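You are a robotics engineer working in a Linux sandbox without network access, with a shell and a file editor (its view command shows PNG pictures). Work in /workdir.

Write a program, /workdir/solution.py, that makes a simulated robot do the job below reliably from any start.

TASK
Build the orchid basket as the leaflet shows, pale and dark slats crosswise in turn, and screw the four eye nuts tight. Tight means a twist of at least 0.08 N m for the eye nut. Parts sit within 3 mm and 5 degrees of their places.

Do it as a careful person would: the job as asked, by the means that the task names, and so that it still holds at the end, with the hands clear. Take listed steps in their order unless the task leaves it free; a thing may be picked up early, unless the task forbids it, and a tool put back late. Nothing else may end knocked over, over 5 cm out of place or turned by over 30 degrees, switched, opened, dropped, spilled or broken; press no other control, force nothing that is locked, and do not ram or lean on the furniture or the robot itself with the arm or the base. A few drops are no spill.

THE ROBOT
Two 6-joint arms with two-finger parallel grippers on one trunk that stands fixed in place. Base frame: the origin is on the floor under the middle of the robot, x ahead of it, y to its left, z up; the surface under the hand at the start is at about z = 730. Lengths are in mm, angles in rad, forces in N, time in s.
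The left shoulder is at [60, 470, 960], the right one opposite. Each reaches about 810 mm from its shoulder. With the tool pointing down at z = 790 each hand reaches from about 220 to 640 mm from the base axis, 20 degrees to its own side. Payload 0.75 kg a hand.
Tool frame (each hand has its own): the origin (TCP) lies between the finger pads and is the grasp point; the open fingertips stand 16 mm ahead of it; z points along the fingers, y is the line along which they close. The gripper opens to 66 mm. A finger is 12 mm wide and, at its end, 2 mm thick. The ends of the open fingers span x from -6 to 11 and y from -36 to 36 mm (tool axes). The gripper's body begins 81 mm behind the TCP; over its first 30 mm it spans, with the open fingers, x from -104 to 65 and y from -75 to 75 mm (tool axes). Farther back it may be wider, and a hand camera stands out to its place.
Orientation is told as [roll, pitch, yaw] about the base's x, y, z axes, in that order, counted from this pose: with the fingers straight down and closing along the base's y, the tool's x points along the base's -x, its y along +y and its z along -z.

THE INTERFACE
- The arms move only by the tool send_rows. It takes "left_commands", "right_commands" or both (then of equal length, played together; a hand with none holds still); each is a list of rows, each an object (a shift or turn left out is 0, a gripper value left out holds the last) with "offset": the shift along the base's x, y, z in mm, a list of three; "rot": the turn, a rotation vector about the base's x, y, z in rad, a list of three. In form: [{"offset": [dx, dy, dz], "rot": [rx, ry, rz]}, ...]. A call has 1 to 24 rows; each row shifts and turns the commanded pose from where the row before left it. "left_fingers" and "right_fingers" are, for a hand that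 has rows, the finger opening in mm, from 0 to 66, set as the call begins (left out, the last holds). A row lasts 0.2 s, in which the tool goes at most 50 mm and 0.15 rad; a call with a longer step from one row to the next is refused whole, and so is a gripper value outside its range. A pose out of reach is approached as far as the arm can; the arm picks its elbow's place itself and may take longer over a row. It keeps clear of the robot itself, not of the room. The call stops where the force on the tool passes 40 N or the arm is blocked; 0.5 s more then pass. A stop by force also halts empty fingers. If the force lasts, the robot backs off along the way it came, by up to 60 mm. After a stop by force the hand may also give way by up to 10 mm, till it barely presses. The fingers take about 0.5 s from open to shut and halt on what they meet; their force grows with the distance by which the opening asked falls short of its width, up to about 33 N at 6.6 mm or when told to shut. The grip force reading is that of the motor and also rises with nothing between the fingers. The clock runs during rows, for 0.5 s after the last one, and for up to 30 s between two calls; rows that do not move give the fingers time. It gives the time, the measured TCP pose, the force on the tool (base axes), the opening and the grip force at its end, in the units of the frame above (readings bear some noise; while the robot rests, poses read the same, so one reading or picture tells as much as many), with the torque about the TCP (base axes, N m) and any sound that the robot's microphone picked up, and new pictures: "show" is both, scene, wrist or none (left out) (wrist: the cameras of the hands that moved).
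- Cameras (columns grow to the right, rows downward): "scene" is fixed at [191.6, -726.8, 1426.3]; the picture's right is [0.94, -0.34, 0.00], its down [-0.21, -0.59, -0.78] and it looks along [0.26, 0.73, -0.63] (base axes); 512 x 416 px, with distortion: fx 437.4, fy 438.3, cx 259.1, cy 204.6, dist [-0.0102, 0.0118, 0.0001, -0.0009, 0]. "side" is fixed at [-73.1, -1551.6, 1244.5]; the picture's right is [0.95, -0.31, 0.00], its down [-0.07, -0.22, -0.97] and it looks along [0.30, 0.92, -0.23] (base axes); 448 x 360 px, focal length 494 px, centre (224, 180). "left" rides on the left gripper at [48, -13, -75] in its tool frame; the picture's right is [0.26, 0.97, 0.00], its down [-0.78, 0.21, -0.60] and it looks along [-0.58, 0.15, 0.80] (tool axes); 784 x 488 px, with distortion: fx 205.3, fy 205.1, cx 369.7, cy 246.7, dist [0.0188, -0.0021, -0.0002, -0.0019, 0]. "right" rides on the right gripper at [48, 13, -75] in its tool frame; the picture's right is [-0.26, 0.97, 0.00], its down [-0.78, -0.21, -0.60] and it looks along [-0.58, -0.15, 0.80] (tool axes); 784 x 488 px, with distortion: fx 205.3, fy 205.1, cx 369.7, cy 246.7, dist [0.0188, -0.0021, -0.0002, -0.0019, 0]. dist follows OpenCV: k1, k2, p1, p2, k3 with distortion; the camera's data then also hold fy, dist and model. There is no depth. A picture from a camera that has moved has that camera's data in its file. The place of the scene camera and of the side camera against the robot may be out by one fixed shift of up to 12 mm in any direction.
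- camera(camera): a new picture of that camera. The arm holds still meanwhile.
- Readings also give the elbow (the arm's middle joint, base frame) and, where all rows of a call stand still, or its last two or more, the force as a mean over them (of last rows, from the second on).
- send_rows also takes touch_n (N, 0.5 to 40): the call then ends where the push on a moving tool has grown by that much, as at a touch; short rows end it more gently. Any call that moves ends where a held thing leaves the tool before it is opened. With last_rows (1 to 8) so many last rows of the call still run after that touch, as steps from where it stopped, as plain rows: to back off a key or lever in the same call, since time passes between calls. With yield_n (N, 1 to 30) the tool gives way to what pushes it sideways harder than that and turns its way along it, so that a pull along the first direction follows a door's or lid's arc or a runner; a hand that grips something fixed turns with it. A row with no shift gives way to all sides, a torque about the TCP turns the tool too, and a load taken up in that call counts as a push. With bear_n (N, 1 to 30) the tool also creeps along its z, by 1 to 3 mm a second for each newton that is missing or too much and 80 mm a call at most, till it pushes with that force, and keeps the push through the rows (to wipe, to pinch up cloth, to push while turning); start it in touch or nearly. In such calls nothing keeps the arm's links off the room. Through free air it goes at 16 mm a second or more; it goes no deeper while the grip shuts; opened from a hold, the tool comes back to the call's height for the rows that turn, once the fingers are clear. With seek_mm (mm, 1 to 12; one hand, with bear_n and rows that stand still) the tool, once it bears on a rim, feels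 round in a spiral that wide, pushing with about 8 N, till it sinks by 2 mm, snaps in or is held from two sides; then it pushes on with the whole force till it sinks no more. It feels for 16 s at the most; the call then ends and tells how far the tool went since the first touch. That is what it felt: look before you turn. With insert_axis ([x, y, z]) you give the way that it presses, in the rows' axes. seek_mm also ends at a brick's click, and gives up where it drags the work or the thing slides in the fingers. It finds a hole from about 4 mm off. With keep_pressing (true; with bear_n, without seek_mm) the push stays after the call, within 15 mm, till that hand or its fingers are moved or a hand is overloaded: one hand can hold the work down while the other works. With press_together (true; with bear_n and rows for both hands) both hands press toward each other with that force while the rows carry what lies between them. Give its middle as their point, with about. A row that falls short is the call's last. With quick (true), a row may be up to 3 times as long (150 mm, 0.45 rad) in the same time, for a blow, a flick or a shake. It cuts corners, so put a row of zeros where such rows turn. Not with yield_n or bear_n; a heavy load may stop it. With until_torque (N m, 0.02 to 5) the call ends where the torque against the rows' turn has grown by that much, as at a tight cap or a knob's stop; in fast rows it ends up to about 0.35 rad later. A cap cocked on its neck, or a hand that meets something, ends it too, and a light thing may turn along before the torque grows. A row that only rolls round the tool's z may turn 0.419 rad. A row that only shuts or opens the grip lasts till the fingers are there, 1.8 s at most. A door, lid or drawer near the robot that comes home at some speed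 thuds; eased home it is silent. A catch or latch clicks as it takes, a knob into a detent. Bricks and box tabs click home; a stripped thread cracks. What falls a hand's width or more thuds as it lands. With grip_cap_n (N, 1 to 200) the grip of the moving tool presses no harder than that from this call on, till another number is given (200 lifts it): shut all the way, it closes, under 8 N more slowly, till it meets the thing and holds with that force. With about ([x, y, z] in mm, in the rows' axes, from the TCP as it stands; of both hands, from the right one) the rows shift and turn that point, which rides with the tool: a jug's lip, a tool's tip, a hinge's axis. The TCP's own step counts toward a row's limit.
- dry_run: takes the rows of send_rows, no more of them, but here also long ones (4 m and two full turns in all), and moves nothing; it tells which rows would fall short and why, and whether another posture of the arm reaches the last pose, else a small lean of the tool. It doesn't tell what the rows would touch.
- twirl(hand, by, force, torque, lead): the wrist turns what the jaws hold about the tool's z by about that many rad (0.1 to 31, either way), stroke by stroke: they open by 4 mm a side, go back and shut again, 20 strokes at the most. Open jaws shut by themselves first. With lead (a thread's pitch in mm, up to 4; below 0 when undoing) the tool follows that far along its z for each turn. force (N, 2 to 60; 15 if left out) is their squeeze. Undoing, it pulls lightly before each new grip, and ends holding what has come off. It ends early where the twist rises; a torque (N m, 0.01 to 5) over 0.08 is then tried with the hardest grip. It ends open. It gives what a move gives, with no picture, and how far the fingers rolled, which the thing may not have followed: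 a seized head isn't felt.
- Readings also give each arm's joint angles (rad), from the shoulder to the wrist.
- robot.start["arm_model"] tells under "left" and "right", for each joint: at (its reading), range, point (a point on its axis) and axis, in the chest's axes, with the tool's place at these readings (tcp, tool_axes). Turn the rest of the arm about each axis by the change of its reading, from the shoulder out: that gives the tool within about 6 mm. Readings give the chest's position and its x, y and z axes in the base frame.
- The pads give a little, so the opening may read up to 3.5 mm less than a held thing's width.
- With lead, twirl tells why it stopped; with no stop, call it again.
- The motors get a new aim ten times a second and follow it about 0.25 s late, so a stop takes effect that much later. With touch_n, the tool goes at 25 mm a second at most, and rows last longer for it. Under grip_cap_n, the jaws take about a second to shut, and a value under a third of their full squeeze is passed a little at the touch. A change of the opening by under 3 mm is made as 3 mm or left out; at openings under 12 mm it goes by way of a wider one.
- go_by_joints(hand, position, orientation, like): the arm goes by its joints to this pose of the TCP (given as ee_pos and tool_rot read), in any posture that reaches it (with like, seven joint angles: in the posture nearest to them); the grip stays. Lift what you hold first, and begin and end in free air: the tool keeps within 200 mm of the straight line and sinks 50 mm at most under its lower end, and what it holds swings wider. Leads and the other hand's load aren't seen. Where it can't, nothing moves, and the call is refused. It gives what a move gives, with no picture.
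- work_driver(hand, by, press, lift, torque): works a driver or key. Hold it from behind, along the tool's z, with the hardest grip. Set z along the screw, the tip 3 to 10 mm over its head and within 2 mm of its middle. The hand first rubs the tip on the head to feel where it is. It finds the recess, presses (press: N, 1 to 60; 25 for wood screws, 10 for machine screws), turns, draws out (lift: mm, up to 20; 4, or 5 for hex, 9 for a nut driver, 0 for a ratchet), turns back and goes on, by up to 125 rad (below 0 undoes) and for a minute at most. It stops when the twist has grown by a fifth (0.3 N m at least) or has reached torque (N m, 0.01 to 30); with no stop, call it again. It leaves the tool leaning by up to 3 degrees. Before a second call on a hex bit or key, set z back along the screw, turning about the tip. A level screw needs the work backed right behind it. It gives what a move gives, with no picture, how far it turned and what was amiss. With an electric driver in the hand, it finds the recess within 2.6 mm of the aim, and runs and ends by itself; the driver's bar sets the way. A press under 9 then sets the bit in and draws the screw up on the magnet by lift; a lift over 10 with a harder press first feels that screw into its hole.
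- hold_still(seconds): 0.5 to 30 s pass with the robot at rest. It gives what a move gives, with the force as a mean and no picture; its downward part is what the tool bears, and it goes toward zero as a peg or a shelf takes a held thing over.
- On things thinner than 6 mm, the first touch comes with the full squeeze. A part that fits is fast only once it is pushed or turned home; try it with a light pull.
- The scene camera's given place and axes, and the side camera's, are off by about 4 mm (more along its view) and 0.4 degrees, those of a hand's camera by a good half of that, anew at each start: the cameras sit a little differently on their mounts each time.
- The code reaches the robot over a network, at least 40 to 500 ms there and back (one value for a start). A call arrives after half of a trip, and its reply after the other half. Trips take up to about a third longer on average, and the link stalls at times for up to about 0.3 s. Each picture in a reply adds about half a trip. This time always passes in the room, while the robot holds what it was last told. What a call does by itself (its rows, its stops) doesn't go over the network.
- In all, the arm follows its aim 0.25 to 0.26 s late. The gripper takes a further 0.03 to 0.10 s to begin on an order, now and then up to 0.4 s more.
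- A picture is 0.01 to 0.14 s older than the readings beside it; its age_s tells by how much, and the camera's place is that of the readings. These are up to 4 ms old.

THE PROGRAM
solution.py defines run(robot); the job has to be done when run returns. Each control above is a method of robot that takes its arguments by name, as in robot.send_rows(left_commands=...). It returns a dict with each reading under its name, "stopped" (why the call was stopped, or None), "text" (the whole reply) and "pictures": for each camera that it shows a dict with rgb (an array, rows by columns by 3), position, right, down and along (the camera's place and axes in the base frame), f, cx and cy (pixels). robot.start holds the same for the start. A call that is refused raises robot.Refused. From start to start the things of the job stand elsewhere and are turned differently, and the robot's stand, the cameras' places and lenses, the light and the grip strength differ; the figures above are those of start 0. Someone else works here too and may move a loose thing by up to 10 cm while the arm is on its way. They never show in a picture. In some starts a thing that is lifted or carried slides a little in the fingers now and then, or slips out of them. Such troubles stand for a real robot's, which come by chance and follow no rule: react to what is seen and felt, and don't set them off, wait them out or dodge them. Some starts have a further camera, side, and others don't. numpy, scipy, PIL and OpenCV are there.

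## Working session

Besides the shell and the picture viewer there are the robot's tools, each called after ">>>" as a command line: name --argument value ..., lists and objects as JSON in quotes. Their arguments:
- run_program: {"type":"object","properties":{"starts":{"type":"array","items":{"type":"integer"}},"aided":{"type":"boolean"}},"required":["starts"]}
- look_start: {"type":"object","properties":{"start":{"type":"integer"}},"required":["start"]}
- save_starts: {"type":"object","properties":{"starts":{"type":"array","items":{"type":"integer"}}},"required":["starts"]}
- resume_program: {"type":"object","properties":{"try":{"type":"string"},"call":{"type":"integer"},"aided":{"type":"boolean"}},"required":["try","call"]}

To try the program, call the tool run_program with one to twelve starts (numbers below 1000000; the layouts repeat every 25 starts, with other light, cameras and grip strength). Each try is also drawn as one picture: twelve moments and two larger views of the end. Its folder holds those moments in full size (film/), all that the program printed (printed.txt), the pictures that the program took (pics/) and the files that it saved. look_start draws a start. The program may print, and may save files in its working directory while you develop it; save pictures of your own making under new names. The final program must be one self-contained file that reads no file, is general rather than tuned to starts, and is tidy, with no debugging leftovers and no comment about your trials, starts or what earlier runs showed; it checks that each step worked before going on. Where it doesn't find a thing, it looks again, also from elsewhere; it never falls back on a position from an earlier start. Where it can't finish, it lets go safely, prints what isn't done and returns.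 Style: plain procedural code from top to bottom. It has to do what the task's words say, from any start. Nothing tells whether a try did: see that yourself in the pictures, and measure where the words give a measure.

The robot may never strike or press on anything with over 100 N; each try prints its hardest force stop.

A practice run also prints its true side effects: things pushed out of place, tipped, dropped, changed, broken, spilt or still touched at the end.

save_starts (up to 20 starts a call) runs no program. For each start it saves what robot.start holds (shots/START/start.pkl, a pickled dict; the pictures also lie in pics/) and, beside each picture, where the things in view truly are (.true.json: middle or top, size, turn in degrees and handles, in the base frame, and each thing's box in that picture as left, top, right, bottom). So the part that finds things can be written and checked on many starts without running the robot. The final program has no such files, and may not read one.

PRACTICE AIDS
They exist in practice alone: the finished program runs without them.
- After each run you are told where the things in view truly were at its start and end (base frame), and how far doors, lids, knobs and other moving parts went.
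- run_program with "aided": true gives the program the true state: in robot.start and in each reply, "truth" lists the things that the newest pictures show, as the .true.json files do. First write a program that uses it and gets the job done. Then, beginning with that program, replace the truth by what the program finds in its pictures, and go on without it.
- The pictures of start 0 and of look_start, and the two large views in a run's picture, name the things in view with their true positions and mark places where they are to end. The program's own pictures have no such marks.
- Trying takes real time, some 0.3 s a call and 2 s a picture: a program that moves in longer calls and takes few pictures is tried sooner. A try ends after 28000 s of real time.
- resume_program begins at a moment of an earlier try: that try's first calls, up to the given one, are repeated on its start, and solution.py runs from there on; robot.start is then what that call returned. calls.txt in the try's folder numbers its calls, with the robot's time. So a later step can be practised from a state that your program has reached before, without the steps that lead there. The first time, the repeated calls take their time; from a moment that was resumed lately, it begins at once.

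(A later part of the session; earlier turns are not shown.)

```bash
cd /workdir; cat src/p2_cal.py src/p6_job.py
```

```text
# ---------------------------------------------------------------- pictures

def make_view(hand, picture, joints):
    image = cv2.GaussianBlur(picture['rgb'].astype(np.float32), (0, 0), 0.6)
    log = np.log(cv2.GaussianBlur(image, (0, 0), 0.6) + 4)
    red, yellow = log[..., 0] - log[..., 1], log[..., 1] - log[..., 2]
    bluish = (red[:200] < -0.06) & (yellow[:200] < 0.13) & (image[:200, :, 1] > 75)
    if bluish.sum() > 15000:
        W.cast[hand] = np.median(red[:200][bluish]) + 0.15, np.median(yellow[:200][bluish]) + 0.05
    red, yellow = red - W.cast[hand][0], yellow - W.cast[hand][1]
    black = (image.max(2) < 120) & (np.abs(red) < 0.09) & (np.abs(yellow) < 0.14)
    black = cv2.morphologyEx(black.astype(np.uint8), cv2.MORPH_OPEN, np.ones((5, 5), np.uint8))
    black[:165] = 0
    labels = cv2.connectedComponents(black)[1]
    fingers = np.isin(labels, labels[-8][labels[-8] > 0]).astype(np.uint8)
    u, _, vt = np.linalg.svd(np.array([picture['right'], picture['down'], picture['along']], float).T)
    told = shift(*picture['position'])
    told[:3, :3] = u @ vt
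    view = SimpleNamespace(
        hand=hand, image=image, red=red, yellow=yellow, told=told, joints=joints,
        free=1. - cv2.dilate(fingers, np.ones((9, 9), np.uint8)).astype(np.float32),
        K=np.array([[picture['f'], 0, picture['cx']], [0, picture.get('fy', picture['f']), picture['cy']], [0, 0, 1]]),
        dist=np.array(picture.get('dist', np.zeros(5)), float))
    view.pose = camera_pose(view, W.errors[hand])
    return view


def camera_pose(view, errors):
    return correction(view.hand, view.joints, errors) @ view.told @ shift(*errors[9:12]) @ rot(*errors[12:15])


def project(view, points):
    p = apply(inv(view.pose), points)
    depth = np.maximum(p[..., 2], 1e-3)
    x, y = p[..., 0] / depth, p[..., 1] / depth
    k1, k2, p1, p2, k3 = view.dist
    r = np.minimum(x * x + y * y, 7)
    gain = 1 + r * (k1 + r * (k2 + r * k3))
    u = view.K[0, 0] * (x * gain + 2 * p1 * x * y + p2 * (r + 2 * x * x)) + view.K[0, 2]
    v = view.K[1, 1] * (y * gain + p1 * (r + 2 * y * y) + 2 * p2 * x * y) + view.K[1, 2]
    return np.clip(np.stack([u, v], -1), -9e3, 9e3)


def sample(image, pixels):
    """The image's values at these pixels, zero outside it."""
    flat = pixels.astype(np.float32).reshape(len(pixels), -1, 2)
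    return cv2.remap(image, flat[..., 0], flat[..., 1], cv2.INTER_LINEAR).reshape(pixels.shape[:-1] + image.shape[2:])


MAP_CORNER, MAP_SIZE = np.array([120., -560]), (620, 1240)


def map_points(z, cell=1.):
    x, y = np.meshgrid(np.arange(0, MAP_SIZE[0], cell), np.arange(0, MAP_SIZE[1], cell), indexing='ij')
    return np.stack([x + MAP_CORNER[0], y + MAP_CORNER[1], np.full(x.shape, z)], -1)


def slant(view, points):
    """Tangent of the angle between the plumb line and the camera's ray to each point."""
    ray = points - view.pose[:3, 3]
    return norm(ray[..., :2]) / -ray[..., 2]


def is_mat(view):
    return ((view.red < -0.07) & (view.red + view.yellow < -0.1) & (view.yellow > -0.22)).astype(np.float32)


# ---------------------------------------------------------------- calibration

def mat_texture(view, cell, margin):
    """The mat as seen from above, and where it is bare for this margin around."""
    points = map_points(MAT_Z, cell)
    pixels = project(view, points)
    seen = (sample(view.free, pixels) > 0.99) & (slant(view, points) < 1.3)
    if margin:
        bare = cv2.morphologyEx(sample(is_mat(view), pixels), cv2.MORPH_CLOSE, np.ones((3, 3), np.uint8)) > 0.5
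        seen &= cv2.erode(bare.astype(np.uint8), np.ones((margin, margin), np.uint8)) > 0
    grey = np.log(sample(view.image, pixels).sum(2) + 10)
    weight = seen.astype(np.float32)
    fine, coarse = (cv2.GaussianBlur(grey * weight, (0, 0), s) / (cv2.GaussianBlur(weight, (0, 0), s) + 1e-4)
                    for s in (1., 7.))
    return (fine - coarse) * weight, weight


def match_textures(first, second, half, reach):
    """Pairs of map cells that show the same patch."""
    (a, seen_a), (b, seen_b) = first, second
    both = cv2.blur(seen_a * seen_b, (2 * half + 1,) * 2)
    wide, pairs = half + reach, []
    for i in range(wide, a.shape[0] - wide, half):
        for j in range(wide, a.shape[1] - wide, half):
            if both[i, j] < 0.85:
                continue
            score = cv2.matchTemplate(b[i - wide:i + wide + 1, j - wide:j + wide + 1],
                                      a[i - half:i + half + 1, j - half:j + half + 1], cv2.TM_CCORR_NORMED)
            _, best, _, (n, m) = cv2.minMaxLoc(score)
            if best > 0.55 and 0 < m < 2 * reach and 0 < n < 2 * reach:
                peak = [0.5 * (s[0] - s[2]) / (s[0] - 2 * s[1] + s[2] - 1e-9)
                        for s in (score[m - 1:m + 2, n], score[m, n - 1:n + 2])]
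                pairs.append([[i, j], [i + m - reach + peak[0], j + n - reach + peak[1]]])
    return np.array(pairs, float).reshape(-1, 2, 2)


def calibrate(views):
    """Fits both arms' errors so that all views show the mat in the same place; gives the misfit."""
    spread = np.tile([0.012] * 3 + [0.05] * 3 + [5.] * 3 + [2.5] * 3 + [0.005] * 3, 2)
    for cell, half, reach, margin, mixed in ((2, 14, 22, 0, False), (2, 10, 8, 3, False), (2, 12, 14, 3, True),
                                             (1, 14, 4, 9, True)):
        textures = [mat_texture(view, cell, margin) for view in views]
        owners, rays = [], []
        for i, first in enumerate(views):
            for j, second in enumerate(views[:i]):
                if mixed or first.hand == second.hand:
                    pairs = match_textures(textures[i], textures[j], half, reach)
                    points = np.dstack([pairs * cell + MAP_CORNER, np.full((len(pairs), 2), MAT_Z)])
                    rays.append(np.stack([apply(inv(first.pose), points[:, 0]), apply(inv(second.pose), points[:, 1])], 1))
                    owners += [(i, j)] * len(pairs)
        if len(owners) < 60:
            return np.inf
        rays, owners = np.concatenate(rays), np.array(owners)

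        def misfit(x, scale):
            errors = dict(zip(HANDS, (x * spread).reshape(2, -1)))
            poses = np.array([camera_pose(view, errors[view.hand]) for view in views])[owners]
            ways, eyes = np.einsum('nkij,nkj->nki', poses[..., :3, :3], rays), poses[..., :3, 3]
            spots = eyes[..., :2] + ways[..., :2] * (MAT_Z - eyes[..., 2:]) / ways[..., 2:]
            gaps = (spots[:, 0] - spots[:, 1]).ravel() / scale
            return np.r_[np.sign(gaps) * np.sqrt(np.log1p(gaps ** 2)), x]

        x = np.concatenate([W.errors[hand] for hand in HANDS]) / spread
        for scale in (cell * reach / 4, cell * reach / 10):
            x = least_squares(misfit, x, args=(scale,), max_nfev=15).x
        W.errors = dict(zip(HANDS, (x * spread).reshape(2, -1)))
        for view in views:
            view.pose = camera_pose(view, W.errors[view.hand])
        left = np.median(np.abs(misfit(x, 1.)[:-30]))
        print('cal', len(rays), left)  #D
    return left


# ---------------------------------------------------------------- the job

SURVEY = ((330, 420, 960, 0.0, 0.0), (490, 400, 930, 0.2, 0.25), (420, 330, 900, 1.3, -0.3), (400, 260, 970, -1.7, 0.1),
          (480, 170, 960, -0.3, 0.3), (400, 60, 960, -0.9, 0.15), (300, 110, 990, 0.1, -0.1))
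PARKED = (270, 470, 980, 0.0, 0.0)


def mirrored(hand, x, y, z, yaw, lean):
    side = 1 if hand == 'left' else -1
    return hand_pose(x, side * y, z, side * yaw, lean)


def park(hand):
    here = tool(hand)
    go(hand, shift(z=max(0, 930 - here[2, 3])) @ here, mirrored(hand, *PARKED), fingers=66)


def begin(robot):
    W.robot, W.reply = robot, robot.start
    W.calls = W.shots = 0  #D
    W.errors = {hand: np.zeros(15) for hand in HANDS}
    W.cast = {hand: (0, 0) for hand in HANDS}
    W.command = {hand: read_pose(hand) for hand in HANDS}
    W.lag = {hand: np.zeros(6) for hand in HANDS}
    W.trim = {hand: np.zeros(6) for hand in HANDS}
    W.built = []
    for hand in HANDS:
        hop(hand, inverse(hand, shift(z=10) @ read_pose(hand)))


def survey():
    views = []
    park('left')
    for hand in HANDS[::-1]:
        views += [look(hand, mirrored(hand, *place)) for place in SURVEY[::-1]]
        park(hand)
    return views
```

```bash
cd /workdir; cat src/p3_see.py
```

```text
# ---------------------------------------------------------------- the parts

SLAT = np.array([90., 8, 7])
HOLE, HOLE_RADIUS, ROD_TOP = 72., 3., 119.
TIE = np.array([6., 64, 3])
COLLAR_RADIUS, COLLAR_HEIGHT, RING_CENTRE, RING_RADIUS, RING_WIRE = 8.1, 10., 21., 10.5, 2.9
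NUT_DROOP = np.arctan2(COLLAR_RADIUS - RING_WIRE, RING_CENTRE + RING_RADIUS - COLLAR_HEIGHT)


def block(kind, pose, half=SLAT, holes=True):
    return SimpleNamespace(kind=kind, pose=pose, half=half, holes=holes)


def moved(T, blocks):
    return [block(b.kind, T @ b.pose, b.half, b.holes) for b in blocks]


BASE = ([block('dark', shift(0, y, 7), holes=False) for y in (-HOLE, HOLE)]
        + [block('dark', shift(x, 0, TIE[2]), TIE, False) for x in (-48, 48)])
LAYERS = [[block('pale', lying(x, 0, 21, np.pi / 2)) for x in (-24, 24)]] + [
    [block('dark', shift(0, side, 21 + 14 * n)) if n % 2 else block('pale', lying(side, 0, 21 + 14 * n, np.pi / 2))
     for side in (-HOLE, HOLE)] for n in range(7)]
RODS = np.array([[x, y, 0] for x in (-HOLE, HOLE) for y in (-HOLE, HOLE)])


def nut_beads():
    """The eye nut as balls (x, y, z, radius): origin under its collar, ring in the x-z plane."""
    a = np.linspace(0, 2 * np.pi, 40, endpoint=False)
    c, s, one = np.cos(a), np.sin(a), np.ones(40)
    ring = np.c_[RING_RADIUS * c, 0 * c, RING_CENTRE + RING_RADIUS * s, RING_WIRE * one]
    rims = [np.c_[(COLLAR_RADIUS - 1.5) * c, (COLLAR_RADIUS - 1.5) * s, z * one, 1.5 * one]
            for z in (1.5, COLLAR_HEIGHT - 1.5)]
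    core = np.c_[(COLLAR_RADIUS - 4.5) * c, (COLLAR_RADIUS - 4.5) * s, COLLAR_HEIGHT / 2 * one, 4.5 * one][::3]
    return np.concatenate([ring, core] + rims)


def nut_lying(x, y, yaw):
    """The collar's open end is at x, y; the ring lies toward yaw."""
    return (lying(x, y, MAT_Z + COLLAR_RADIUS * np.cos(NUT_DROOP) + COLLAR_HEIGHT * np.sin(NUT_DROOP), yaw)
            @ rot(y=np.pi / 2 + NUT_DROOP) @ rot(z=np.pi / 2))


def standing(nut_pose):
    return nut_pose[2, 2] > 0.9


def basket():
    return moved(W.base, BASE + W.built)


def loose_slats(but=None):
    return [block(t.kind, t.pose) for t in W.things if t.kind != 'nut' and t is not but]


# ---------------------------------------------------------------- fitting parts to pictures

def share_of(view, kind):
    """How far each pixel has the colour of this kind of thing, from 0 to 1."""
    def ramp(value, low, high):
        return np.clip((value - low) / (high - low), 0, 1)

    dark = ramp(view.red - 0.75 * view.yellow, 0.02, 0.1) * ramp(view.red, 0.05, 0.13)
    brass = ramp(view.yellow - 1.6 * view.red, 0.15, 0.27) * ramp(view.yellow, 0.12, 0.42) * ramp(view.image[..., 2], 165, 135)
    pale = ramp(view.yellow, 0.13, 0.21) * (1 - dark) * (1 - brass)
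    return {'dark': dark, 'nut': brass, 'pale': pale}[kind]


def cast_rays(eye, ways, blocks):
    """For each ray the kind of the first block that it meets, and after how many times its length."""
    nearest, kinds = np.full(len(ways), np.inf), np.full(len(ways), 'none')
    for b in blocks:
        start, local = apply(inv(b.pose), eye), ways @ b.pose[:3, :3] + 1e-12
        one, other = (-b.half - start) / local, (b.half - start) / local
        enter, leave = np.minimum(one, other).max(1), np.maximum(one, other).min(1)
        hit = (enter < leave) & (enter > 0) & (enter < nearest)
        nearest[hit], kinds[hit] = enter[hit], b.kind
    return kinds, nearest


def outline(b, eye):
    """Points on the block's edges as seen from the eye: where, the edge's way, a way into the block, and the sort.

    Sort 0 is the outline, 1 the rim of a hole, 2 the crease between the top and a side."""
    seen_from, found = apply(inv(b.pose), eye), []
    upward = np.abs(b.pose[2, :3]).argmax()
    for axis in range(3):
        i, j = (axis + 1) % 3, (axis + 2) % 3
        along = np.linspace(2.5 - b.half[axis], b.half[axis] - 2.5, max(2, int(b.half[axis] / 2.5)) + 2 * (axis == 1))
        for si, sj in ((-1, -1), (-1, 1), (1, -1), (1, 1)):
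            faces = int(si * seen_from[i] > b.half[i]) + int(sj * seen_from[j] > b.half[j])
            rows = np.zeros((len(along), 10))
            rows[:, [i, j, 3 + axis, 6 + i, 6 + j]] = si * b.half[i], sj * b.half[j], 1, -si, -sj
            rows[:, axis] = along
            if faces == 1:
                found.append(rows)
            elif faces == 2 and axis != upward:
                other = i + j - upward
                rows[:, [6 + upward, 9]] = 0, 2
                if (abs(seen_from[other]) - b.half[other]) > 0.25 * abs(seen_from[upward]):
                    found.append(rows)
    if b.holes:
        a = np.arange(16) * np.pi / 8
        out, face = np.c_[np.cos(a), np.sin(a), 0 * a], np.sign(seen_from[2]) * b.half[2]
        found += [np.c_[out * HOLE_RADIUS + [x, 0, face], -out[:, 1], out[:, 0], 0 * a, out, 1 + 0 * a] for x in (-HOLE, HOLE)]
    rows = np.concatenate(found)
    return apply(b.pose, rows[:, :3]), rows[:, 3:6] @ b.pose[:3, :3].T, rows[:, 6:9] @ b.pose[:3, :3].T, rows[:, 9]


def visible_edges(view, blocks, others):
    """Edge points of the blocks that the picture should show, each with the colour mix that drops across it."""
    eye = view.pose[:3, 3]
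    outlines = [outline(b, eye) for b in blocks]
    points, along, inward, sort = (np.concatenate(x) for x in zip(*outlines))
    kinds = np.concatenate([[b.kind] * len(o[0]) for b, o in zip(blocks, outlines)])
    pixels, ray = project(view, points), points - eye
    out = np.cross(along, ray)
    out *= (-np.sign((out * inward).sum(1)) / (norm(out) + 1e-9))[:, None]
    out /= (norm(project(view, points + 0.1 * out) - pixels) * 10 + 1e-9)[:, None]
    height, width = view.free.shape
    good = ((sample(view.free, pixels) > 0.99) & (norm(ray) < 430) & (ray @ view.pose[:3, 2] > 15)
            & (np.abs(pixels - [width / 2, height / 2]) < [width / 2 - 5, height / 2 - 5]).all(1))
    points, along, sort, kinds, ray, out = (x[good] for x in (points, along, sort, kinds, ray, out))
    scene = blocks + others
    good = cast_rays(eye, ray, scene)[1] > 1 - 1 / norm(ray)
    inner, near, far = (cast_rays(eye, ray + step * out, scene)[0] for step in (-2.5, 0.5, 2.5))
    good &= (inner == kinds) & (near == far) & ((near == kinds) == (sort > 0)) | (sort == 1)
    mixes = np.array([[1, 0, -0.8], [1, 0, 0], [0, -0.5, -0.5], [0, 1, 0]])
    mix = mixes[np.select([sort == 1, sort == 2, kinds == 'dark', near == 'dark'], [0, 1, 2, 3], 0)]
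    return SimpleNamespace(points=points[good], along=along[good], out=out[good], mix=mix[good],
                           hole=sort[good] == 1, crease=sort[good] == 2)


def seek_edges(view, edges, motion, reach):
    """Looks across each outline point, moved so, for the real edge; gives it, the way out, and whether it is there."""
    points = apply(motion, edges.points)
    pixels = project(view, points)
    along = project(view, points + 0.2 * edges.along) - pixels
    along /= norm(along)[:, None] + 1e-9
    out = np.c_[-along[:, 1], along[:, 0]]
    out *= np.sign(((project(view, points + edges.out) - pixels) * out).sum(1))[:, None]
    steps = np.arange(-reach - 2, reach + 2.1, 0.5)
    line = pixels[:, None] + steps[:, None] * out[:, None]
    sideways = (along * ~edges.hole[:, None])[:, None]
    profile = (sum(sample(view.image, line + k * sideways) for k in (-1.5, 0, 1.5)) / 3 * edges.mix[:, None]).sum(2)
    drop, steps = profile[:, :-4] - profile[:, 4:], steps[2:-2]
    peak = (drop[:, 1:-1] >= drop[:, :-2]) & (drop[:, 1:-1] >= drop[:, 2:])
    k = (drop[:, 1:-1] * peak * np.exp(-0.8 * (steps[1:-1] / reach) ** 2)).argmax(1) + 1
    before, top, after = (drop[np.arange(len(k)), k + d] for d in (-1, 0, 1))
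    offset = steps[k] + np.clip(0.25 * (before - after) / np.minimum(before - 2 * top + after, -1e-6), -0.5, 0.5)
    found = pixels + out * offset[:, None]
    there = (top > 7) & (top >= before) & (top >= after) & (sample(view.free, found + 2 * out) > 0.5)
    return found, out, there, offset


def nudged(T, x):
    """T shifted by x[:3] and turned by x[3:], both in its own axes."""
    return T @ shift(*x[:3]) @ rot(*x[3:])


ON_MAT = np.array([20, 20, 0.1, 0.001, 0.001, 0.2])


def fit_blocks(views, T, blocks, others, spread=ON_MAT, reaches=(8, 5, 3, 2, 2)):
    """Moves the blocks as one from pose T onto the pictures' edges.

    Gives the pose, the share of the outline that is met, and the pose's uncertainty."""
    x, met, doubt = np.zeros(6), 0., spread
    for step, reach in enumerate(reaches):
        now = nudged(T, x * spread)
        if step in (0, len(reaches) - 2):
            drawn, all_edges = now, [(view, visible_edges(view, moved(now, blocks), others)) for view in views]
        data, offsets = [], []
        for view, edges in all_edges:
            if len(edges.points):
                found, out, there, offset = seek_edges(view, edges, now @ inv(drawn), reach)
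                offsets.append(np.where(there, offset, 9)[~edges.crease])
                there &= ~(edges.hole | edges.crease) | (reach <= 5)
                data.append((view, apply(inv(drawn), edges.points[there]), found[there], out[there]))
        if sum(len(d[1]) for d in data) < 12:
            return T, 0., spread
        met, scale = np.mean(np.abs(np.concatenate(offsets)) < 1), max(0.5, reach / 4)

        def misfit(x):
            pose = nudged(T, x * spread)
            gaps = np.concatenate([((project(view, apply(pose, points)) - found) * out).sum(1)
                                   for view, points, found, out in data]) / scale
            return np.r_[np.sign(gaps) * np.sqrt(np.log1p(gaps ** 2)), x]

        result = least_squares(misfit, x, max_nfev=8)
        x, doubt = result.x, np.sqrt(np.diag(np.linalg.inv(result.jac.T @ result.jac))) * spread
    return nudged(T, x * spread), met, doubt


def nut_patch(view, T, others, size=30):
    """The rays around a nut at T that nothing hides, and how much brass each shows."""
    eye, centre = view.pose[:3, 3], apply(T, [0, 0, 20])
    ahead = (centre - eye) / norm(centre - eye)
    across = np.cross(ahead, view.pose[:3, 1])
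    across /= norm(across)
    a, b = (g.reshape(-1, 1) for g in np.meshgrid(*[np.arange(-size, size + 0.1, size / 30)] * 2))
    points = (centre + a * across + b * np.cross(ahead, across))[np.hypot(a, b)[:, 0] <= size]
    pixels, ways = project(view, points), points - eye
    clear = (sample(view.free, pixels) > 0.99) & (cast_rays(eye, ways, others)[1] > 1) & (ahead @ view.pose[:3, 2] > 0.2)
    return eye, (ways / norm(ways)[:, None])[clear], sample(share_of(view, 'nut'), pixels)[clear]


def nut_cover(T, eye, ways, blur):
    """How far a nut at T covers each ray."""
    beads = nut_beads()
    centres = apply(T, beads[:, :3]) - eye
    gap = (np.sqrt(np.maximum((centres ** 2).sum(1) - (ways @ centres.T) ** 2, 0)) - beads[:, 3]).min(1)
    return 0.5 - 0.5 * np.tanh(gap / blur)


def fit_nut(patches, T, spread, blurs=(2., 0.7)):
    """Moves a nut from pose T, in the base's axes, onto the brass; gives the pose and their overlap."""
    brass = np.concatenate([patch[2] for patch in patches])
    if brass.sum() < 30:
        return T, 0.
    centre = shift(*apply(T, [0, 0, 18]))

    def pose(x):
        return nudged(centre, x * spread) @ inv(centre) @ T

    def cover(x, blur):
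        return np.concatenate([nut_cover(pose(x), eye, ways, blur) for eye, ways, _ in patches])

    x = np.zeros(6)
    for blur in blurs:
        x = least_squares(lambda x: np.r_[cover(x, blur) - brass, x], x, max_nfev=8).x
    drawn = cover(x, blurs[-1])
    return pose(x), np.minimum(drawn, brass).sum() / np.maximum(drawn, brass).sum()


NUT_ON_MAT = np.array([10, 10, 0.3, 0.01, 0.01, 1.])


def find_nut(views, x, y, others):
    """The pose of a nut that lies or stands near x, y, and how well it fits."""
    spot = np.array([x, y, MAT_Z + 8])
    patches = [nut_patch(view, shift(x, y, MAT_Z - 8), others, 36) for view in sorted(views, key=lambda v: norm(v.pose[:3, 3] - spot))]
    patches = [patch for patch in patches if len(patch[1]) > 2000][:3]
    if not patches:
        return shift(*spot), 0.
    rough = [(eye, ways[::5], brass[::5]) for eye, ways, brass in patches]
    yaws = np.arange(6) * np.pi / 3
    guesses = [nut_lying(x - 19 * np.cos(a), y - 19 * np.sin(a), a) for a in yaws] + [lying(x, y, MAT_Z, a) for a in yaws[:3]]
    best = max((fit_nut(rough, T, NUT_ON_MAT, (3., 1.)) for T in guesses), key=lambda fit: fit[1])
    return fit_nut(patches, best[0], NUT_ON_MAT, (0.7,))


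# ---------------------------------------------------------------- finding parts

def top_view(views, kind, top, bottom, hidden_by=()):
    """A map, in cells of 2 mm, of where this colour fills the heights from bottom to top."""
    total, weights = 0, 0.01
    upper, lower = map_points(top, 2), map_points(bottom, 2)
    for view in views:
        share, high, low = share_of(view, kind), project(view, upper), project(view, lower)
        weight = (sample(view.free, high) * sample(view.free, low) > 0.99) * np.exp(-2 * slant(view, upper) ** 2)
        seen = weight > 0.02
        weight[seen] *= cast_rays(view.pose[:3, 3], upper[seen] - view.pose[:3, 3], hidden_by)[1] > 1
        total, weights = total + np.minimum(sample(share, high), sample(share, low)) * weight * seen, weights + weight * seen
    return (total / weights).astype(np.float32)


def matches(chart, blocks, least):
    """Places (x, y, yaw) where the map shows these blocks' footprint, best first."""
    cells = np.moveaxis(np.mgrid[-130:131:2, -130:131:2, :1][..., 0], 0, -1)
    best, turned = np.zeros(chart.shape), np.zeros(chart.shape)
    for yaw in np.arange(90) * np.pi / 90:
        gap = np.min([(np.abs(apply(inv(rot(z=yaw) @ b.pose), cells))[..., :2] - b.half[:2]).max(-1) for b in blocks], 0)
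        inside, around = gap < -1, (gap > 1.5) & (gap < 6)
        score = cv2.filter2D(chart, -1, (inside / inside.sum() - around / around.sum()).astype(np.float32))
        turned[score > best] = yaw
        best = np.maximum(best, score)
    peaks = np.argwhere((best > least) & (best == cv2.dilate(best, np.ones((7, 7)))))
    return [(*(2 * p + MAP_CORNER), turned[tuple(p)]) for p in sorted(peaks, key=lambda p: -best[tuple(p)])]


def nearest_views(views, T, count=5):
    def worth(view):
        points = apply(T, [[-80, 0, 0], [0, 0, 0], [80, 0, 0]])
        return (sample(view.free, project(view, points)) / norm(points - view.pose[:3, 3]) ** 2).sum()
    return sorted(views, key=worth)[-count:]


def overlaps(T, blocks):
    """Tells whether most of a slat at T lies within these blocks."""
    points = apply(T, np.outer(np.linspace(-85, 85, 18), [1, 0, 0]))
    inside = sum((np.abs(apply(inv(b.pose), points)) < b.half + 3).all(1) for b in blocks)
    return np.mean(inside > 0) > 0.3


def find_basket(views):
    """Sets W.base from the topmost whole layer's footprint."""
    level = [b for b in BASE + W.built[:len(W.built) // 2 * 2]]
    top = max(b.pose[2, 3] for b in level)
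    level = BASE if top < 10 else [b for b in level if b.pose[2, 3] == top]
    chart = top_view(views, level[0].kind, MAT_Z + top + 6, MAT_Z + top - 5)
    fits = []
    for x, y, yaw in matches(chart, level, 0.3)[:4]:
        for T in (lying(x, y, MAT_Z, yaw), lying(x, y, MAT_Z, yaw + np.pi))[:1 + len(W.built) % 2]:
            fits.append(fit_blocks(nearest_views(views, T), T, BASE + W.built, []))
    T, met, _ = max(fits, key=lambda fit: fit[1], default=(None, 0, None))
    print('basket', [round(f[1], 2) for f in fits])  #D
    if met < 0.5:
        raise Trouble('the base is not to be seen')
    W.base = T


def find_things(views):
    """Sets W.things to the loose slats and nuts in these views."""
    W.things, built = [], basket()
    for kind in ('pale', 'dark'):
        chart = top_view(views, kind, MAT_Z + 13, MAT_Z + 2, built[4:])
        for x, y, yaw in matches(chart, [block(kind, shift())], 0.35):
            T = lying(x, y, MAT_Z + SLAT[2], yaw)
            if not overlaps(T, built + loose_slats()):
                T, met, _ = fit_blocks(nearest_views(views, T), T, [block(kind, shift())], built + loose_slats(), reaches=(5, 3, 2, 2))
                print(kind, T[:3, 3], round(np.degrees(yaw_of(T)), 1), round(met, 2))  #D
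                if met > 0.45 and not overlaps(T, built + loose_slats()):
                    W.things.append(SimpleNamespace(kind=kind, pose=T))
    chart = cv2.GaussianBlur(top_view(views, 'nut', MAT_Z + 8, MAT_Z + 8, built[4:]), (0, 0), 6)
    for peak in np.argwhere((chart > 0.12) & (chart == cv2.dilate(chart, np.ones((15, 15))))):
        T, met = find_nut(views, *(2 * peak + MAP_CORNER), built + loose_slats())
        print('nut', T[:3, 3], T[:3, 2], round(met, 2), chart[tuple(peak)])  #D
        if met > 0.4 and all(norm(t.pose[:3, 3] - T[:3, 3]) > 8 for t in W.things):
            W.things.append(SimpleNamespace(kind='nut', pose=T))


def find_mat(views):
    """Sets W.mat to each map cell's distance inward from the mat's edge."""
    points, total, weights = map_points(MAT_Z, 2), 0, 0.01
    for view in views:
        pixels = project(view, points)
        weight = (sample(view.free, pixels) > 0.99) * np.exp(-2 * slant(view, points) ** 2)
        total, weights = total + sample(is_mat(view), pixels) * weight, weights + weight
    mat = cv2.morphologyEx((total / weights > 0.6).astype(np.uint8), cv2.MORPH_OPEN, np.ones((3, 3), np.uint8))
    _, labels, stats, _ = cv2.connectedComponentsWithStats(mat)
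    cells = np.argwhere(np.isin(labels, [n for n in range(1, len(stats)) if stats[n, cv2.CC_STAT_AREA] > 400]))
    (x, y), sizes, angle = cv2.minAreaRect((2 * cells + MAP_CORNER).astype(np.float32))
    W.mat = block('mat', lying(x, y, MAT_Z, np.radians(angle)), np.r_[sizes, 0] / 2)
```

```bash
cd /workdir; cat dev/env.py dev/build.py dev/state.py dev/e3.py; cut -c1-300 dev/s9.py | head -30
```

```text
import glob,pickle,json,time,sys,os
for _f in sorted(glob.glob('/workdir/src/p*.py')): exec(compile(open(_f).read(),_f,'exec'))
np.set_printoptions(precision=2,suppress=True,linewidth=200)
sys.path.insert(0,'/workdir/dev')
from mont import mont
def reset():
    W.errors={h:np.zeros(15) for h in HANDS}; W.cast={h:(0,0) for h in HANDS}
reset()
def oldview(f):
    d=pickle.load(open(f,"rb")); W.reply=d['st']; return make_view(d['h'],d['pic'],read_joints(d['h']))
def bgr(v): return np.clip(v.image[...,::-1],0,255).astype(np.uint8).copy()
def newview(f,cal=False):
    d=pickle.load(open(f,"rb")); W.reply=d['st']; d['pic']['rgb']=cv2.imdecode(d['pic']['rgb'],1)
    if cal: W.errors=d['errors']
    for k,v in d.get('state',{}).items(): setattr(W,k,v)
    v=make_view(d['h'],d['pic'],read_joints(d['h'])); v.st=d['st']; return v
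def surveyviews(run,n=14):
    reset(); 
    if os.path.exists(run+'/err.pkl'): W.errors=pickle.load(open(run+'/err.pkl','rb'))
    else: W.errors=pickle.load(open(sorted(glob.glob(run+'/v*.pkl'))[n],'rb'))['errors']
    return [newview(f) for f in sorted(glob.glob(run+'/v*.pkl'))[:n]]
def draw(v,blocks=(),others=(),nuts=(),k=2):
    im=cv2.resize(bgr(v),None,fx=k,fy=k,interpolation=cv2.INTER_CUBIC)
    f=lambda p:(int((p[0]+.5)*k),int((p[1]+.5)*k))
    if blocks:
        e=visible_edges(v,list(blocks),list(others))
        if len(e.points):
            q,o,th,off=seek_edges(v,e,np.eye(4),2)
            for p,t,d in zip(project(v,e.points),th,off): cv2.circle(im,f(p),1,(0,255,0) if t and abs(d)<.5 else (0,255,255) if t and abs(d)<1 else (0,0,255),-1)
    for T in nuts:
        b=nut_beads()
        for p in project(v,apply(T,b[:,:3])): cv2.circle(im,f(p),1,(255,0,0),-1)
    return im
import glob,sys,re
extra=[a for a in sys.argv[1:] if a!='final']
fs=sorted(glob.glob('/workdir/src/p[1-9]*.py'))
s=''.join(open(f).read() for f in fs)
if 'final' in sys.argv:
    s=''.join(l for l in s.splitlines(True) if not l.rstrip().endswith('#D'))
else:
    s+='\n\n'+open('/workdir/src/p0_debug.py').read()+'\nnp.set_printoptions(precision=2, suppress=True, linewidth=200)\n'
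for f in extra: s+='\n\n'+open(f).read()
compile(s,'solution.py','exec')
open('/workdir/solution.py','w').write(s)
print(len(s.splitlines()),'lines')
# writes a literal state for experiments:  python3 dev/state.py RUN > file
exec(open('/workdir/dev/env.py').read())
import io,contextlib
vs=surveyviews(sys.argv[1]); W.built=[]
with contextlib.redirect_stdout(io.StringIO()): find_basket(vs); find_things(vs); find_mat(vs)
print('def preload():\n    import pickle\n    vars(W).update(pickle.loads(%r))'%pickle.dumps({k:getattr(W,k) for k in('errors','cast','base','things','mat')}))
def F(h): return np.array(W.reply[h+'_force']),np.array(W.reply[h+'_torque']),W.reply[h+'_grip_width'],W.reply[h+'_finger_force']
def rel(A,B): D=inv(B)@A; return np.r_[D[:3,3],turn_of(D)*1000]
def run(robot):
    begin(robot); preload(); h='left'; park('right')
    t=min(W.things,key=lambda t:norm(t.pose[:2,3]-[470,176]))
    G=shift(-27,0,11)@DOWN
    v=look(h,shift(z=135)@t.pose@G,fingers=30)
    T,met,d=fit_blocks([v],t.pose,[block('pale',shift())],basket()+loose_slats(t)); print('slat',rel(T,t.pose),met,d); t.pose=T
    go(h,shift(z=20)@T@G); settle(h,shift(z=16)@T@G,1.0); step_to(h,T@G); print('down',rel(tool(h),T@G),F(h))
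    set_fingers(h,0); print('closed',rel(tool(h),T@G),F(h))
    held=inv(tool(h))@T
    v=look(h,shift(z=35)@T@G); print(F(h))
    A,met,d=fit_blocks([v],tool(h)@held,[block('pale',shift())],basket()+loose_slats(t),np.array([3,3,3,.005,.05,.02])); print('in hand',rel(A,tool(h)@held),met,d)
    held=inv(tool(h))@A; W.things=[u for u in W.things if u is not t]; print('held',rel(held,inv(G)))
    go(h,shift(z=135)@T@G)
    wall=lambda z:W.base@lying(72,0,z,-np.pi/2)
    print(wall(0))
    for off in [(0,0),(0,1),(0,-1.5),(1.5,0),(0,2),(-2,0),(0,-2.5),(0,0)]:
        v=look(h,shift(0,-22,0)@wall(150)@inv(held))
        A,met,d=fit_blocks([v],tool(h)@held,[block('pale',shift())],basket()+loose_slats(),np.array([3,1,3,.003,.05,.01]),(5,3,2,2)); print('in hand',rel(A,tool(h)@held),met,d)
        held=inv(tool(h))@A
        B,met,d=fit_blocks([v],W.base,BASE,loose_slats()+[block('pale',A)]); print('base',rel(B,W.base),met,d); W.base=B
        S=lambda z:shift(*off,0)@wall(z)@inv(held)
        settle(h,S(119+7+4),0.4,apply(held,[[-72,0,0],[72,0,0]]))
        step_to(h,S(119+7-3)); print('OFF',off,'down',apply(inv(wall(126))@tool(h)@held,[[-72,0,0],[72,0,0]]).ravel(),F(h))
        step_to(h,S(119+7-9)); print('OFF',off,'down',apply(inv(wall(126))@tool(h)@held,[[-72,0,0],[72,0,0]]).ravel(),F(h))
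        v=look(h)
        A,met,d=fit_blocks([v],tool(h)@held,[block('pale',shift())],basket()+loose_slats(),np.array([3,1,3,.003,.05,.01]),(5,3,2,2)); print('in hand',rel(A,tool(h)@held),met,d)
        B,met,d=fit_blocks([v],W.base,BASE,loose_slats()+[block('pale',A)]); print('base',rel(B,W.base),met,d)
        if off==(0,0) and W.shots>5: break
        go(h,S(150))
    for z in (100,80,60,45,35,25):
        go(h,S(z),touch_n=12); print(z,apply(inv(wall(z))@tool(h)@held,[[-72,0,0],[72,0,0]]).ravel(),F(h))
        if W.reply['stopped']: break
    look(h); set_fingers(h,30); look(h); look(h,S(160))
def preload():
    import pickle
    vars(W).update(pickle.loads(b'\x80\x04\x95\x02\x12\x00\x00\x00\x00\x00\x00}\x94(\x8c\x06errors\x94}\x94(\x8c\x04left\x94\x8c\x16numpy._core.multiarray\x94\x8c\x0c_reconstruct\x94\x93\x94\x8c\x05numpy\x94\x8c\x07ndarray\x94\x93\x94K\x00\x85\x94C\x01b\x94\x87\x94R\x94(K\x01K\x0f\x85\x94h\x07\x8c\x
```

View /workdir/start0/pics/000_scene.png

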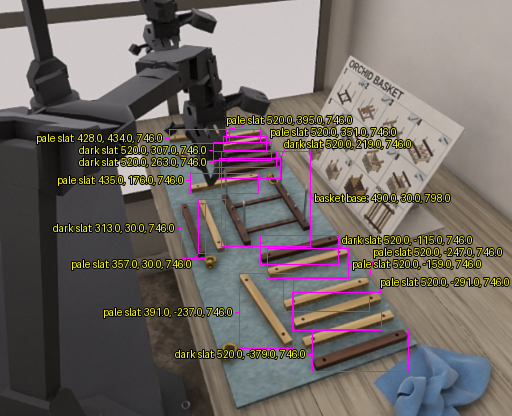

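```bash
cd /workdir; ls pics | head -80; ls runs/011_start9 | head -30; cat runs/011_start9/printed.txt | tail -40; cat shots/0/pics/*scene.true.json | head -c 3000
```

```text
calls.txt
film
film.png
pics
printed.txt
solution.py
v001.pkl
v002.pkl
v003.pkl
v004.pkl
v005.pkl
v006.pkl
v007.pkl
v008.pkl
v009.pkl
v010.pkl
v011.pkl
v012.pkl
v013.pkl
v014.pkl
v015.pkl
v016.pkl
v017.pkl
v018.pkl
v019.pkl
v020.pkl
v021.pkl
  settle [ 0.22 -0.25 -0.15  0.22 -0.22 -0.26] [ 0.61  0.92 -0.97 -1.73 -0.53  1.04]
OFF (-2, 0) down [-73.81   0.24  -0.65  70.18   0.28  -0.78] (array([ 4.2, -2.5, 11. ]), array([ 0.19,  0.5 , -0.03]), 14.8, 33.3)
OFF (-2, 0) down [-73.95   0.02  -8.73  70.05   0.1   -8.58] (array([ 3.3, -1.3,  4.1]), array([ 0.19,  0.22, -0.02]), 14.8, 32.5)
[v014 call 76 t=92]
in hand [-0.31  0.3  -0.    1.56  8.06 -1.11] 0.883495145631068 [0.04 0.04 0.14 0.   0.   0.  ]
base [0.13 1.5  0.08 0.14 0.15 5.9 ] 0.9290780141843972 [0.06 0.05 0.09 0.   0.   0.  ]
  go left [-0.82  0.55  1.31  0.02  1.26 -0.88] [ -3.   -21.    -6.    -0.67   5.    -0.4 ] [-0.21 -1.03 -2.78 -5.06  5.83 -0.31] [-0.98 -0.48  1.29]
  go left [-0.84  0.61  1.2   0.02  1.31 -0.9 ] [-3. 21. -6.  3.  5. -3.] [-2.3   0.71 -0.93  4.7  -1.42 -4.67] [ 0.14 -0.57 -0.09]
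[v015 call 78 t=95]
in hand [-0.02 -0.28 -0.05  1.41  8.34 -1.74] 0.9052631578947369 [0.04 0.05 0.13 0.   0.   0.  ]
base [ 1.77  3.57 -0.02  0.35 -0.32  9.79] 0.928 [0.08 0.07 0.1  0.   0.   0.  ]
  settle [ 0.05  0.58 -0.14  0.06 -0.04 -0.74] [ 1.14  2.99 -4.24 -1.53  6.02  6.05]
  settle [-0.16 -0.4  -0.01 -0.19  0.69 -0.01] [ 0.04 -1.16  2.07 -1.17 -2.24 -7.2 ]
  settle [ 0.55  0.02 -0.03  0.55  0.11  0.69] [-0.27 -2.23  3.36  2.85 -5.73 -1.97]
OFF (0, -2.5) down [-71.9   -2.75  -0.6   72.1   -2.79   0.43] (array([ 2.2, -1.5,  9. ]), array([ 0.27,  0.48, -0.01]), 14.8, 32.8)
OFF (0, -2.5) down [-71.69  -2.92  -0.91  72.3   -3.12   0.56] (array([ 1.3, -2.1, 19.5]), array([0.37, 0.53, 0.03]), 14.8, 33.1)
[v016 call 87 t=104]
in hand [-0.09  0.23 -0.1   2.   17.07 -2.66] 0.900990099009901 [0.04 0.04 0.12 0.   0.   0.  ]
base [ 0.45  0.1   0.07  0.14  0.16 -0.3 ] 0.9411764705882353 [0.06 0.05 0.09 0.   0.   0.  ]
  go left [-0.82  0.54  1.32  0.03  1.25 -0.9 ] [-1.28 -3.18 -6.   -1.5   5.    0.23] [-2.09 12.57  4.12  3.72  2.33 -3.8 ] [-1.97  1.65 -7.49]
  go left [-0.85  0.59  1.23  0.03  1.29 -0.92] [-3. 21. -6. -3.  5. -3.] [ 0.14 -8.04  8.36 -3.47 -0.4   1.34] [-1.6   0.93  1.65]
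[v017 call 89 t=107]
in hand [-0.19  0.21 -0.22  1.44 12.82 -2.36] 0.912621359223301 [0.04 0.04 0.13 0.   0.   0.  ]
base [ 0.22  0.25 -0.03  0.02 -0.34  1.17] 0.9197080291970803 [0.07 0.07 0.09 0.   0.   0.  ]
  settle [ 0.24  0.    0.3   0.25 -0.41  0.19] [ 1.1  -0.35 -0.37 -2.45 -0.64  4.89]
  settle [-0.34 -0.28  0.12 -0.36  0.6   0.26] [-0.95 -1.4   1.89  1.04 -1.13 -7.5 ]
  settle [0.26 0.32 0.42 0.25 0.63 0.58] [ 0.57 -1.49  0.96  0.81 -0.31 -1.87]
  settle [-0.23 -0.53  0.06 -0.24 -0.06  0.33] [-2.39  0.88 -2.06  3.79  2.25 -6.93]
OFF (0, 0) down [-71.95  -0.83  -0.56  72.05  -0.65   0.16] (array([ 3.1, -2.3,  9.8]), array([0.24, 0.5 , 0.05]), 14.8, 33.1)
OFF (0, 0) down [-71.31  -1.45  -3.86  72.68  -0.26  -2.4 ] (array([ 3.1, -0.1, 11.3]), array([0.28, 0.46, 0.15]), 14.8, 32.9)
[v018 call 100 t=118]
in hand [  0.64  -1.07   1.65   0.31  49.48 -17.63] 0.6521739130434783 [0.04 0.07 0.16 0.   0.   0.  ]
base [-0.33 -0.07  0.08 -0.02  0.13 -5.64] 0.9477124183006536 [0.06 0.05 0.09 0.   0.   0.  ]
STOP 101 stopped in row 2 (left hand): the force on the tool changed by as much as was asked; the commanded pose now lies on the row's line, as far along as the tool got
  go left [-0.82  0.6   1.41  0.04  1.1  -0.91] [-0.04 21.    6.   -2.27 -5.    3.  ] [ -1.95 -32.41 -16.74   6.35  27.67  -4.61] [ 2.47 -2.28 20.7 ]
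100 [-69.45  -2.45  19.9   74.53  -2.32  22.59] (array([-4.7,  3.8, -2. ]), array([-0.24, -0.33, -0.05]), 14.8, 33.2)
[v019 call 102 t=121]
[v020 call 104 t=124]
  go left [-0.82  0.52  1.33  0.03  1.26 -0.9 ] [  2.91 -21.    -6.    -3.     5.     3.  ] [ -1.74 -13.29 -22.78   1.64  14.18  -6.13] [ 2.5  -3.47 13.34]
[v021 call 105 t=126]
{"time_s": 0.0, "things": [{"name": "basket base", "centre": [490.0, 30.0, 798.0], "size": [180.0, 160.0, 119.0], "yaw": -90.0, "tilt": 0, "foot_top_z": [739.0, 858.0], "box": [221, 151, 310, 246]}, {"name": "pale slat", "centre": [435.0, 176.0, 746.0], "size": [180.0, 16.0, 14.0], "yaw": 179.0, "tilt": 0, "foot_top_z": [739.0, 753.0], "box": [190, 173, 258, 193]}, {"name": "pale slat", "centre": [391.0, -237.0, 746.0], "size": [180.0, 16.0, 14.0], "yaw": 99.0, "tilt": 0, "foot_top_z": [739.0, 753.0], "box": [239, 273, 293, 348]}, {"name": "pale slat", "centre": [520.0, 351.0, 746.0], "size": [180.0, 16.0, 14.0], "yaw": 0.0, "tilt": 0, "foot_top_z": [739.0, 753.0], "box": [223, 136, 266, 150]}, {"name": "pale slat", "centre": [357.0, 30.0, 746.0], "size": [180.0, 16.0, 14.0], "yaw": -90.0, "tilt": 0, "foot_top_z": [739.0, 753.0], "box": [198, 199, 225, 253]}, {"name": "dark slat", "centre": [520.0, -115.0, 746.0], "size": [180.0, 16.0, 14.0], "yaw": 0.0, "tilt": 0, "foot_top_z": [739.0, 753.0], "box": [260, 235, 338, 264]}, {"name": "dark slat", "centre": [520.0, 307.0, 746.0], "size": [180.0, 16.0, 14.0], "yaw": 0.0, "tilt": 0, "foot_top_z": [739.0, 753.0], "box": [213, 142, 271, 160]}, {"name": "pale slat", "centre": [520.0, -159.0, 746.0], "size": [180.0, 16.0, 14.0], "yaw": 0.0, "tilt": 0, "foot_top_z": [739.0, 753.0], "box": [267, 248, 348, 278]}, {"name": "pale slat", "centre": [520.0, 395.0, 746.0], "size": [180.0, 16.0, 14.0], "yaw":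 0.0, "tilt": 0, "foot_top_z": [739.0, 753.0], "box": [226, 129, 260, 142]}, {"name": "dark slat", "centre": [313.0, 30.0, 746.0], "size": [180.0, 16.0, 14.0], "yaw": -90.0, "tilt": 0, "foot_top_z": [739.0, 753.0], "box": [181, 203, 205, 258]}, {"name": "dark slat", "centre": [520.0, 263.0, 746.0], "size": [180.0, 16.0, 14.0], "yaw": 0.0, "tilt": 0, "foot_top_z": [739.0, 753.0], "box": [213, 151, 276, 167]}, {"name": "pale slat", "centre": [520.0, -291.0, 746.0], "size": [180.0, 16.0, 14.0], "yaw": 0.0, "tilt": 0, "foot_top_z": [739.0, 753.0], "box": [292, 292, 381, 330]}, {"name": "pale slat", "centre": [428.0, 434.0, 746.0], "size": [180.0, 16.0, 14.0], "yaw": -6.0, "tilt": 0, "foot_top_z": [739.0, 753.0], "box": [169, 129, 229, 143]}, {"name": "dark slat", "centre": [520.0, 219.0, 746.0], "size": [180.0, 16.0, 14.0], "yaw": 0.0, "tilt": 0, "foot_top_z": [739.0, 753.0], "box": [219, 158, 280, 178]}, {"name": "dark slat", "centre": [520.0, -379.0, 746.0], "size": [180.0, 16.0, 14.0], "yaw": 0.0, "tilt": 0, "foot_top_z": [739.0, 753.0], "box": [312, 329, 408, 371]}, {"name": "pale slat", "centre": [520.0, -247.0, 746.0], "size": [180.0, 16.0, 14.0], "yaw": 0.0, "tilt": 0, "foot_top_z": [739.0, 753.0], "box": [283, 277, 369, 311]}]}
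```

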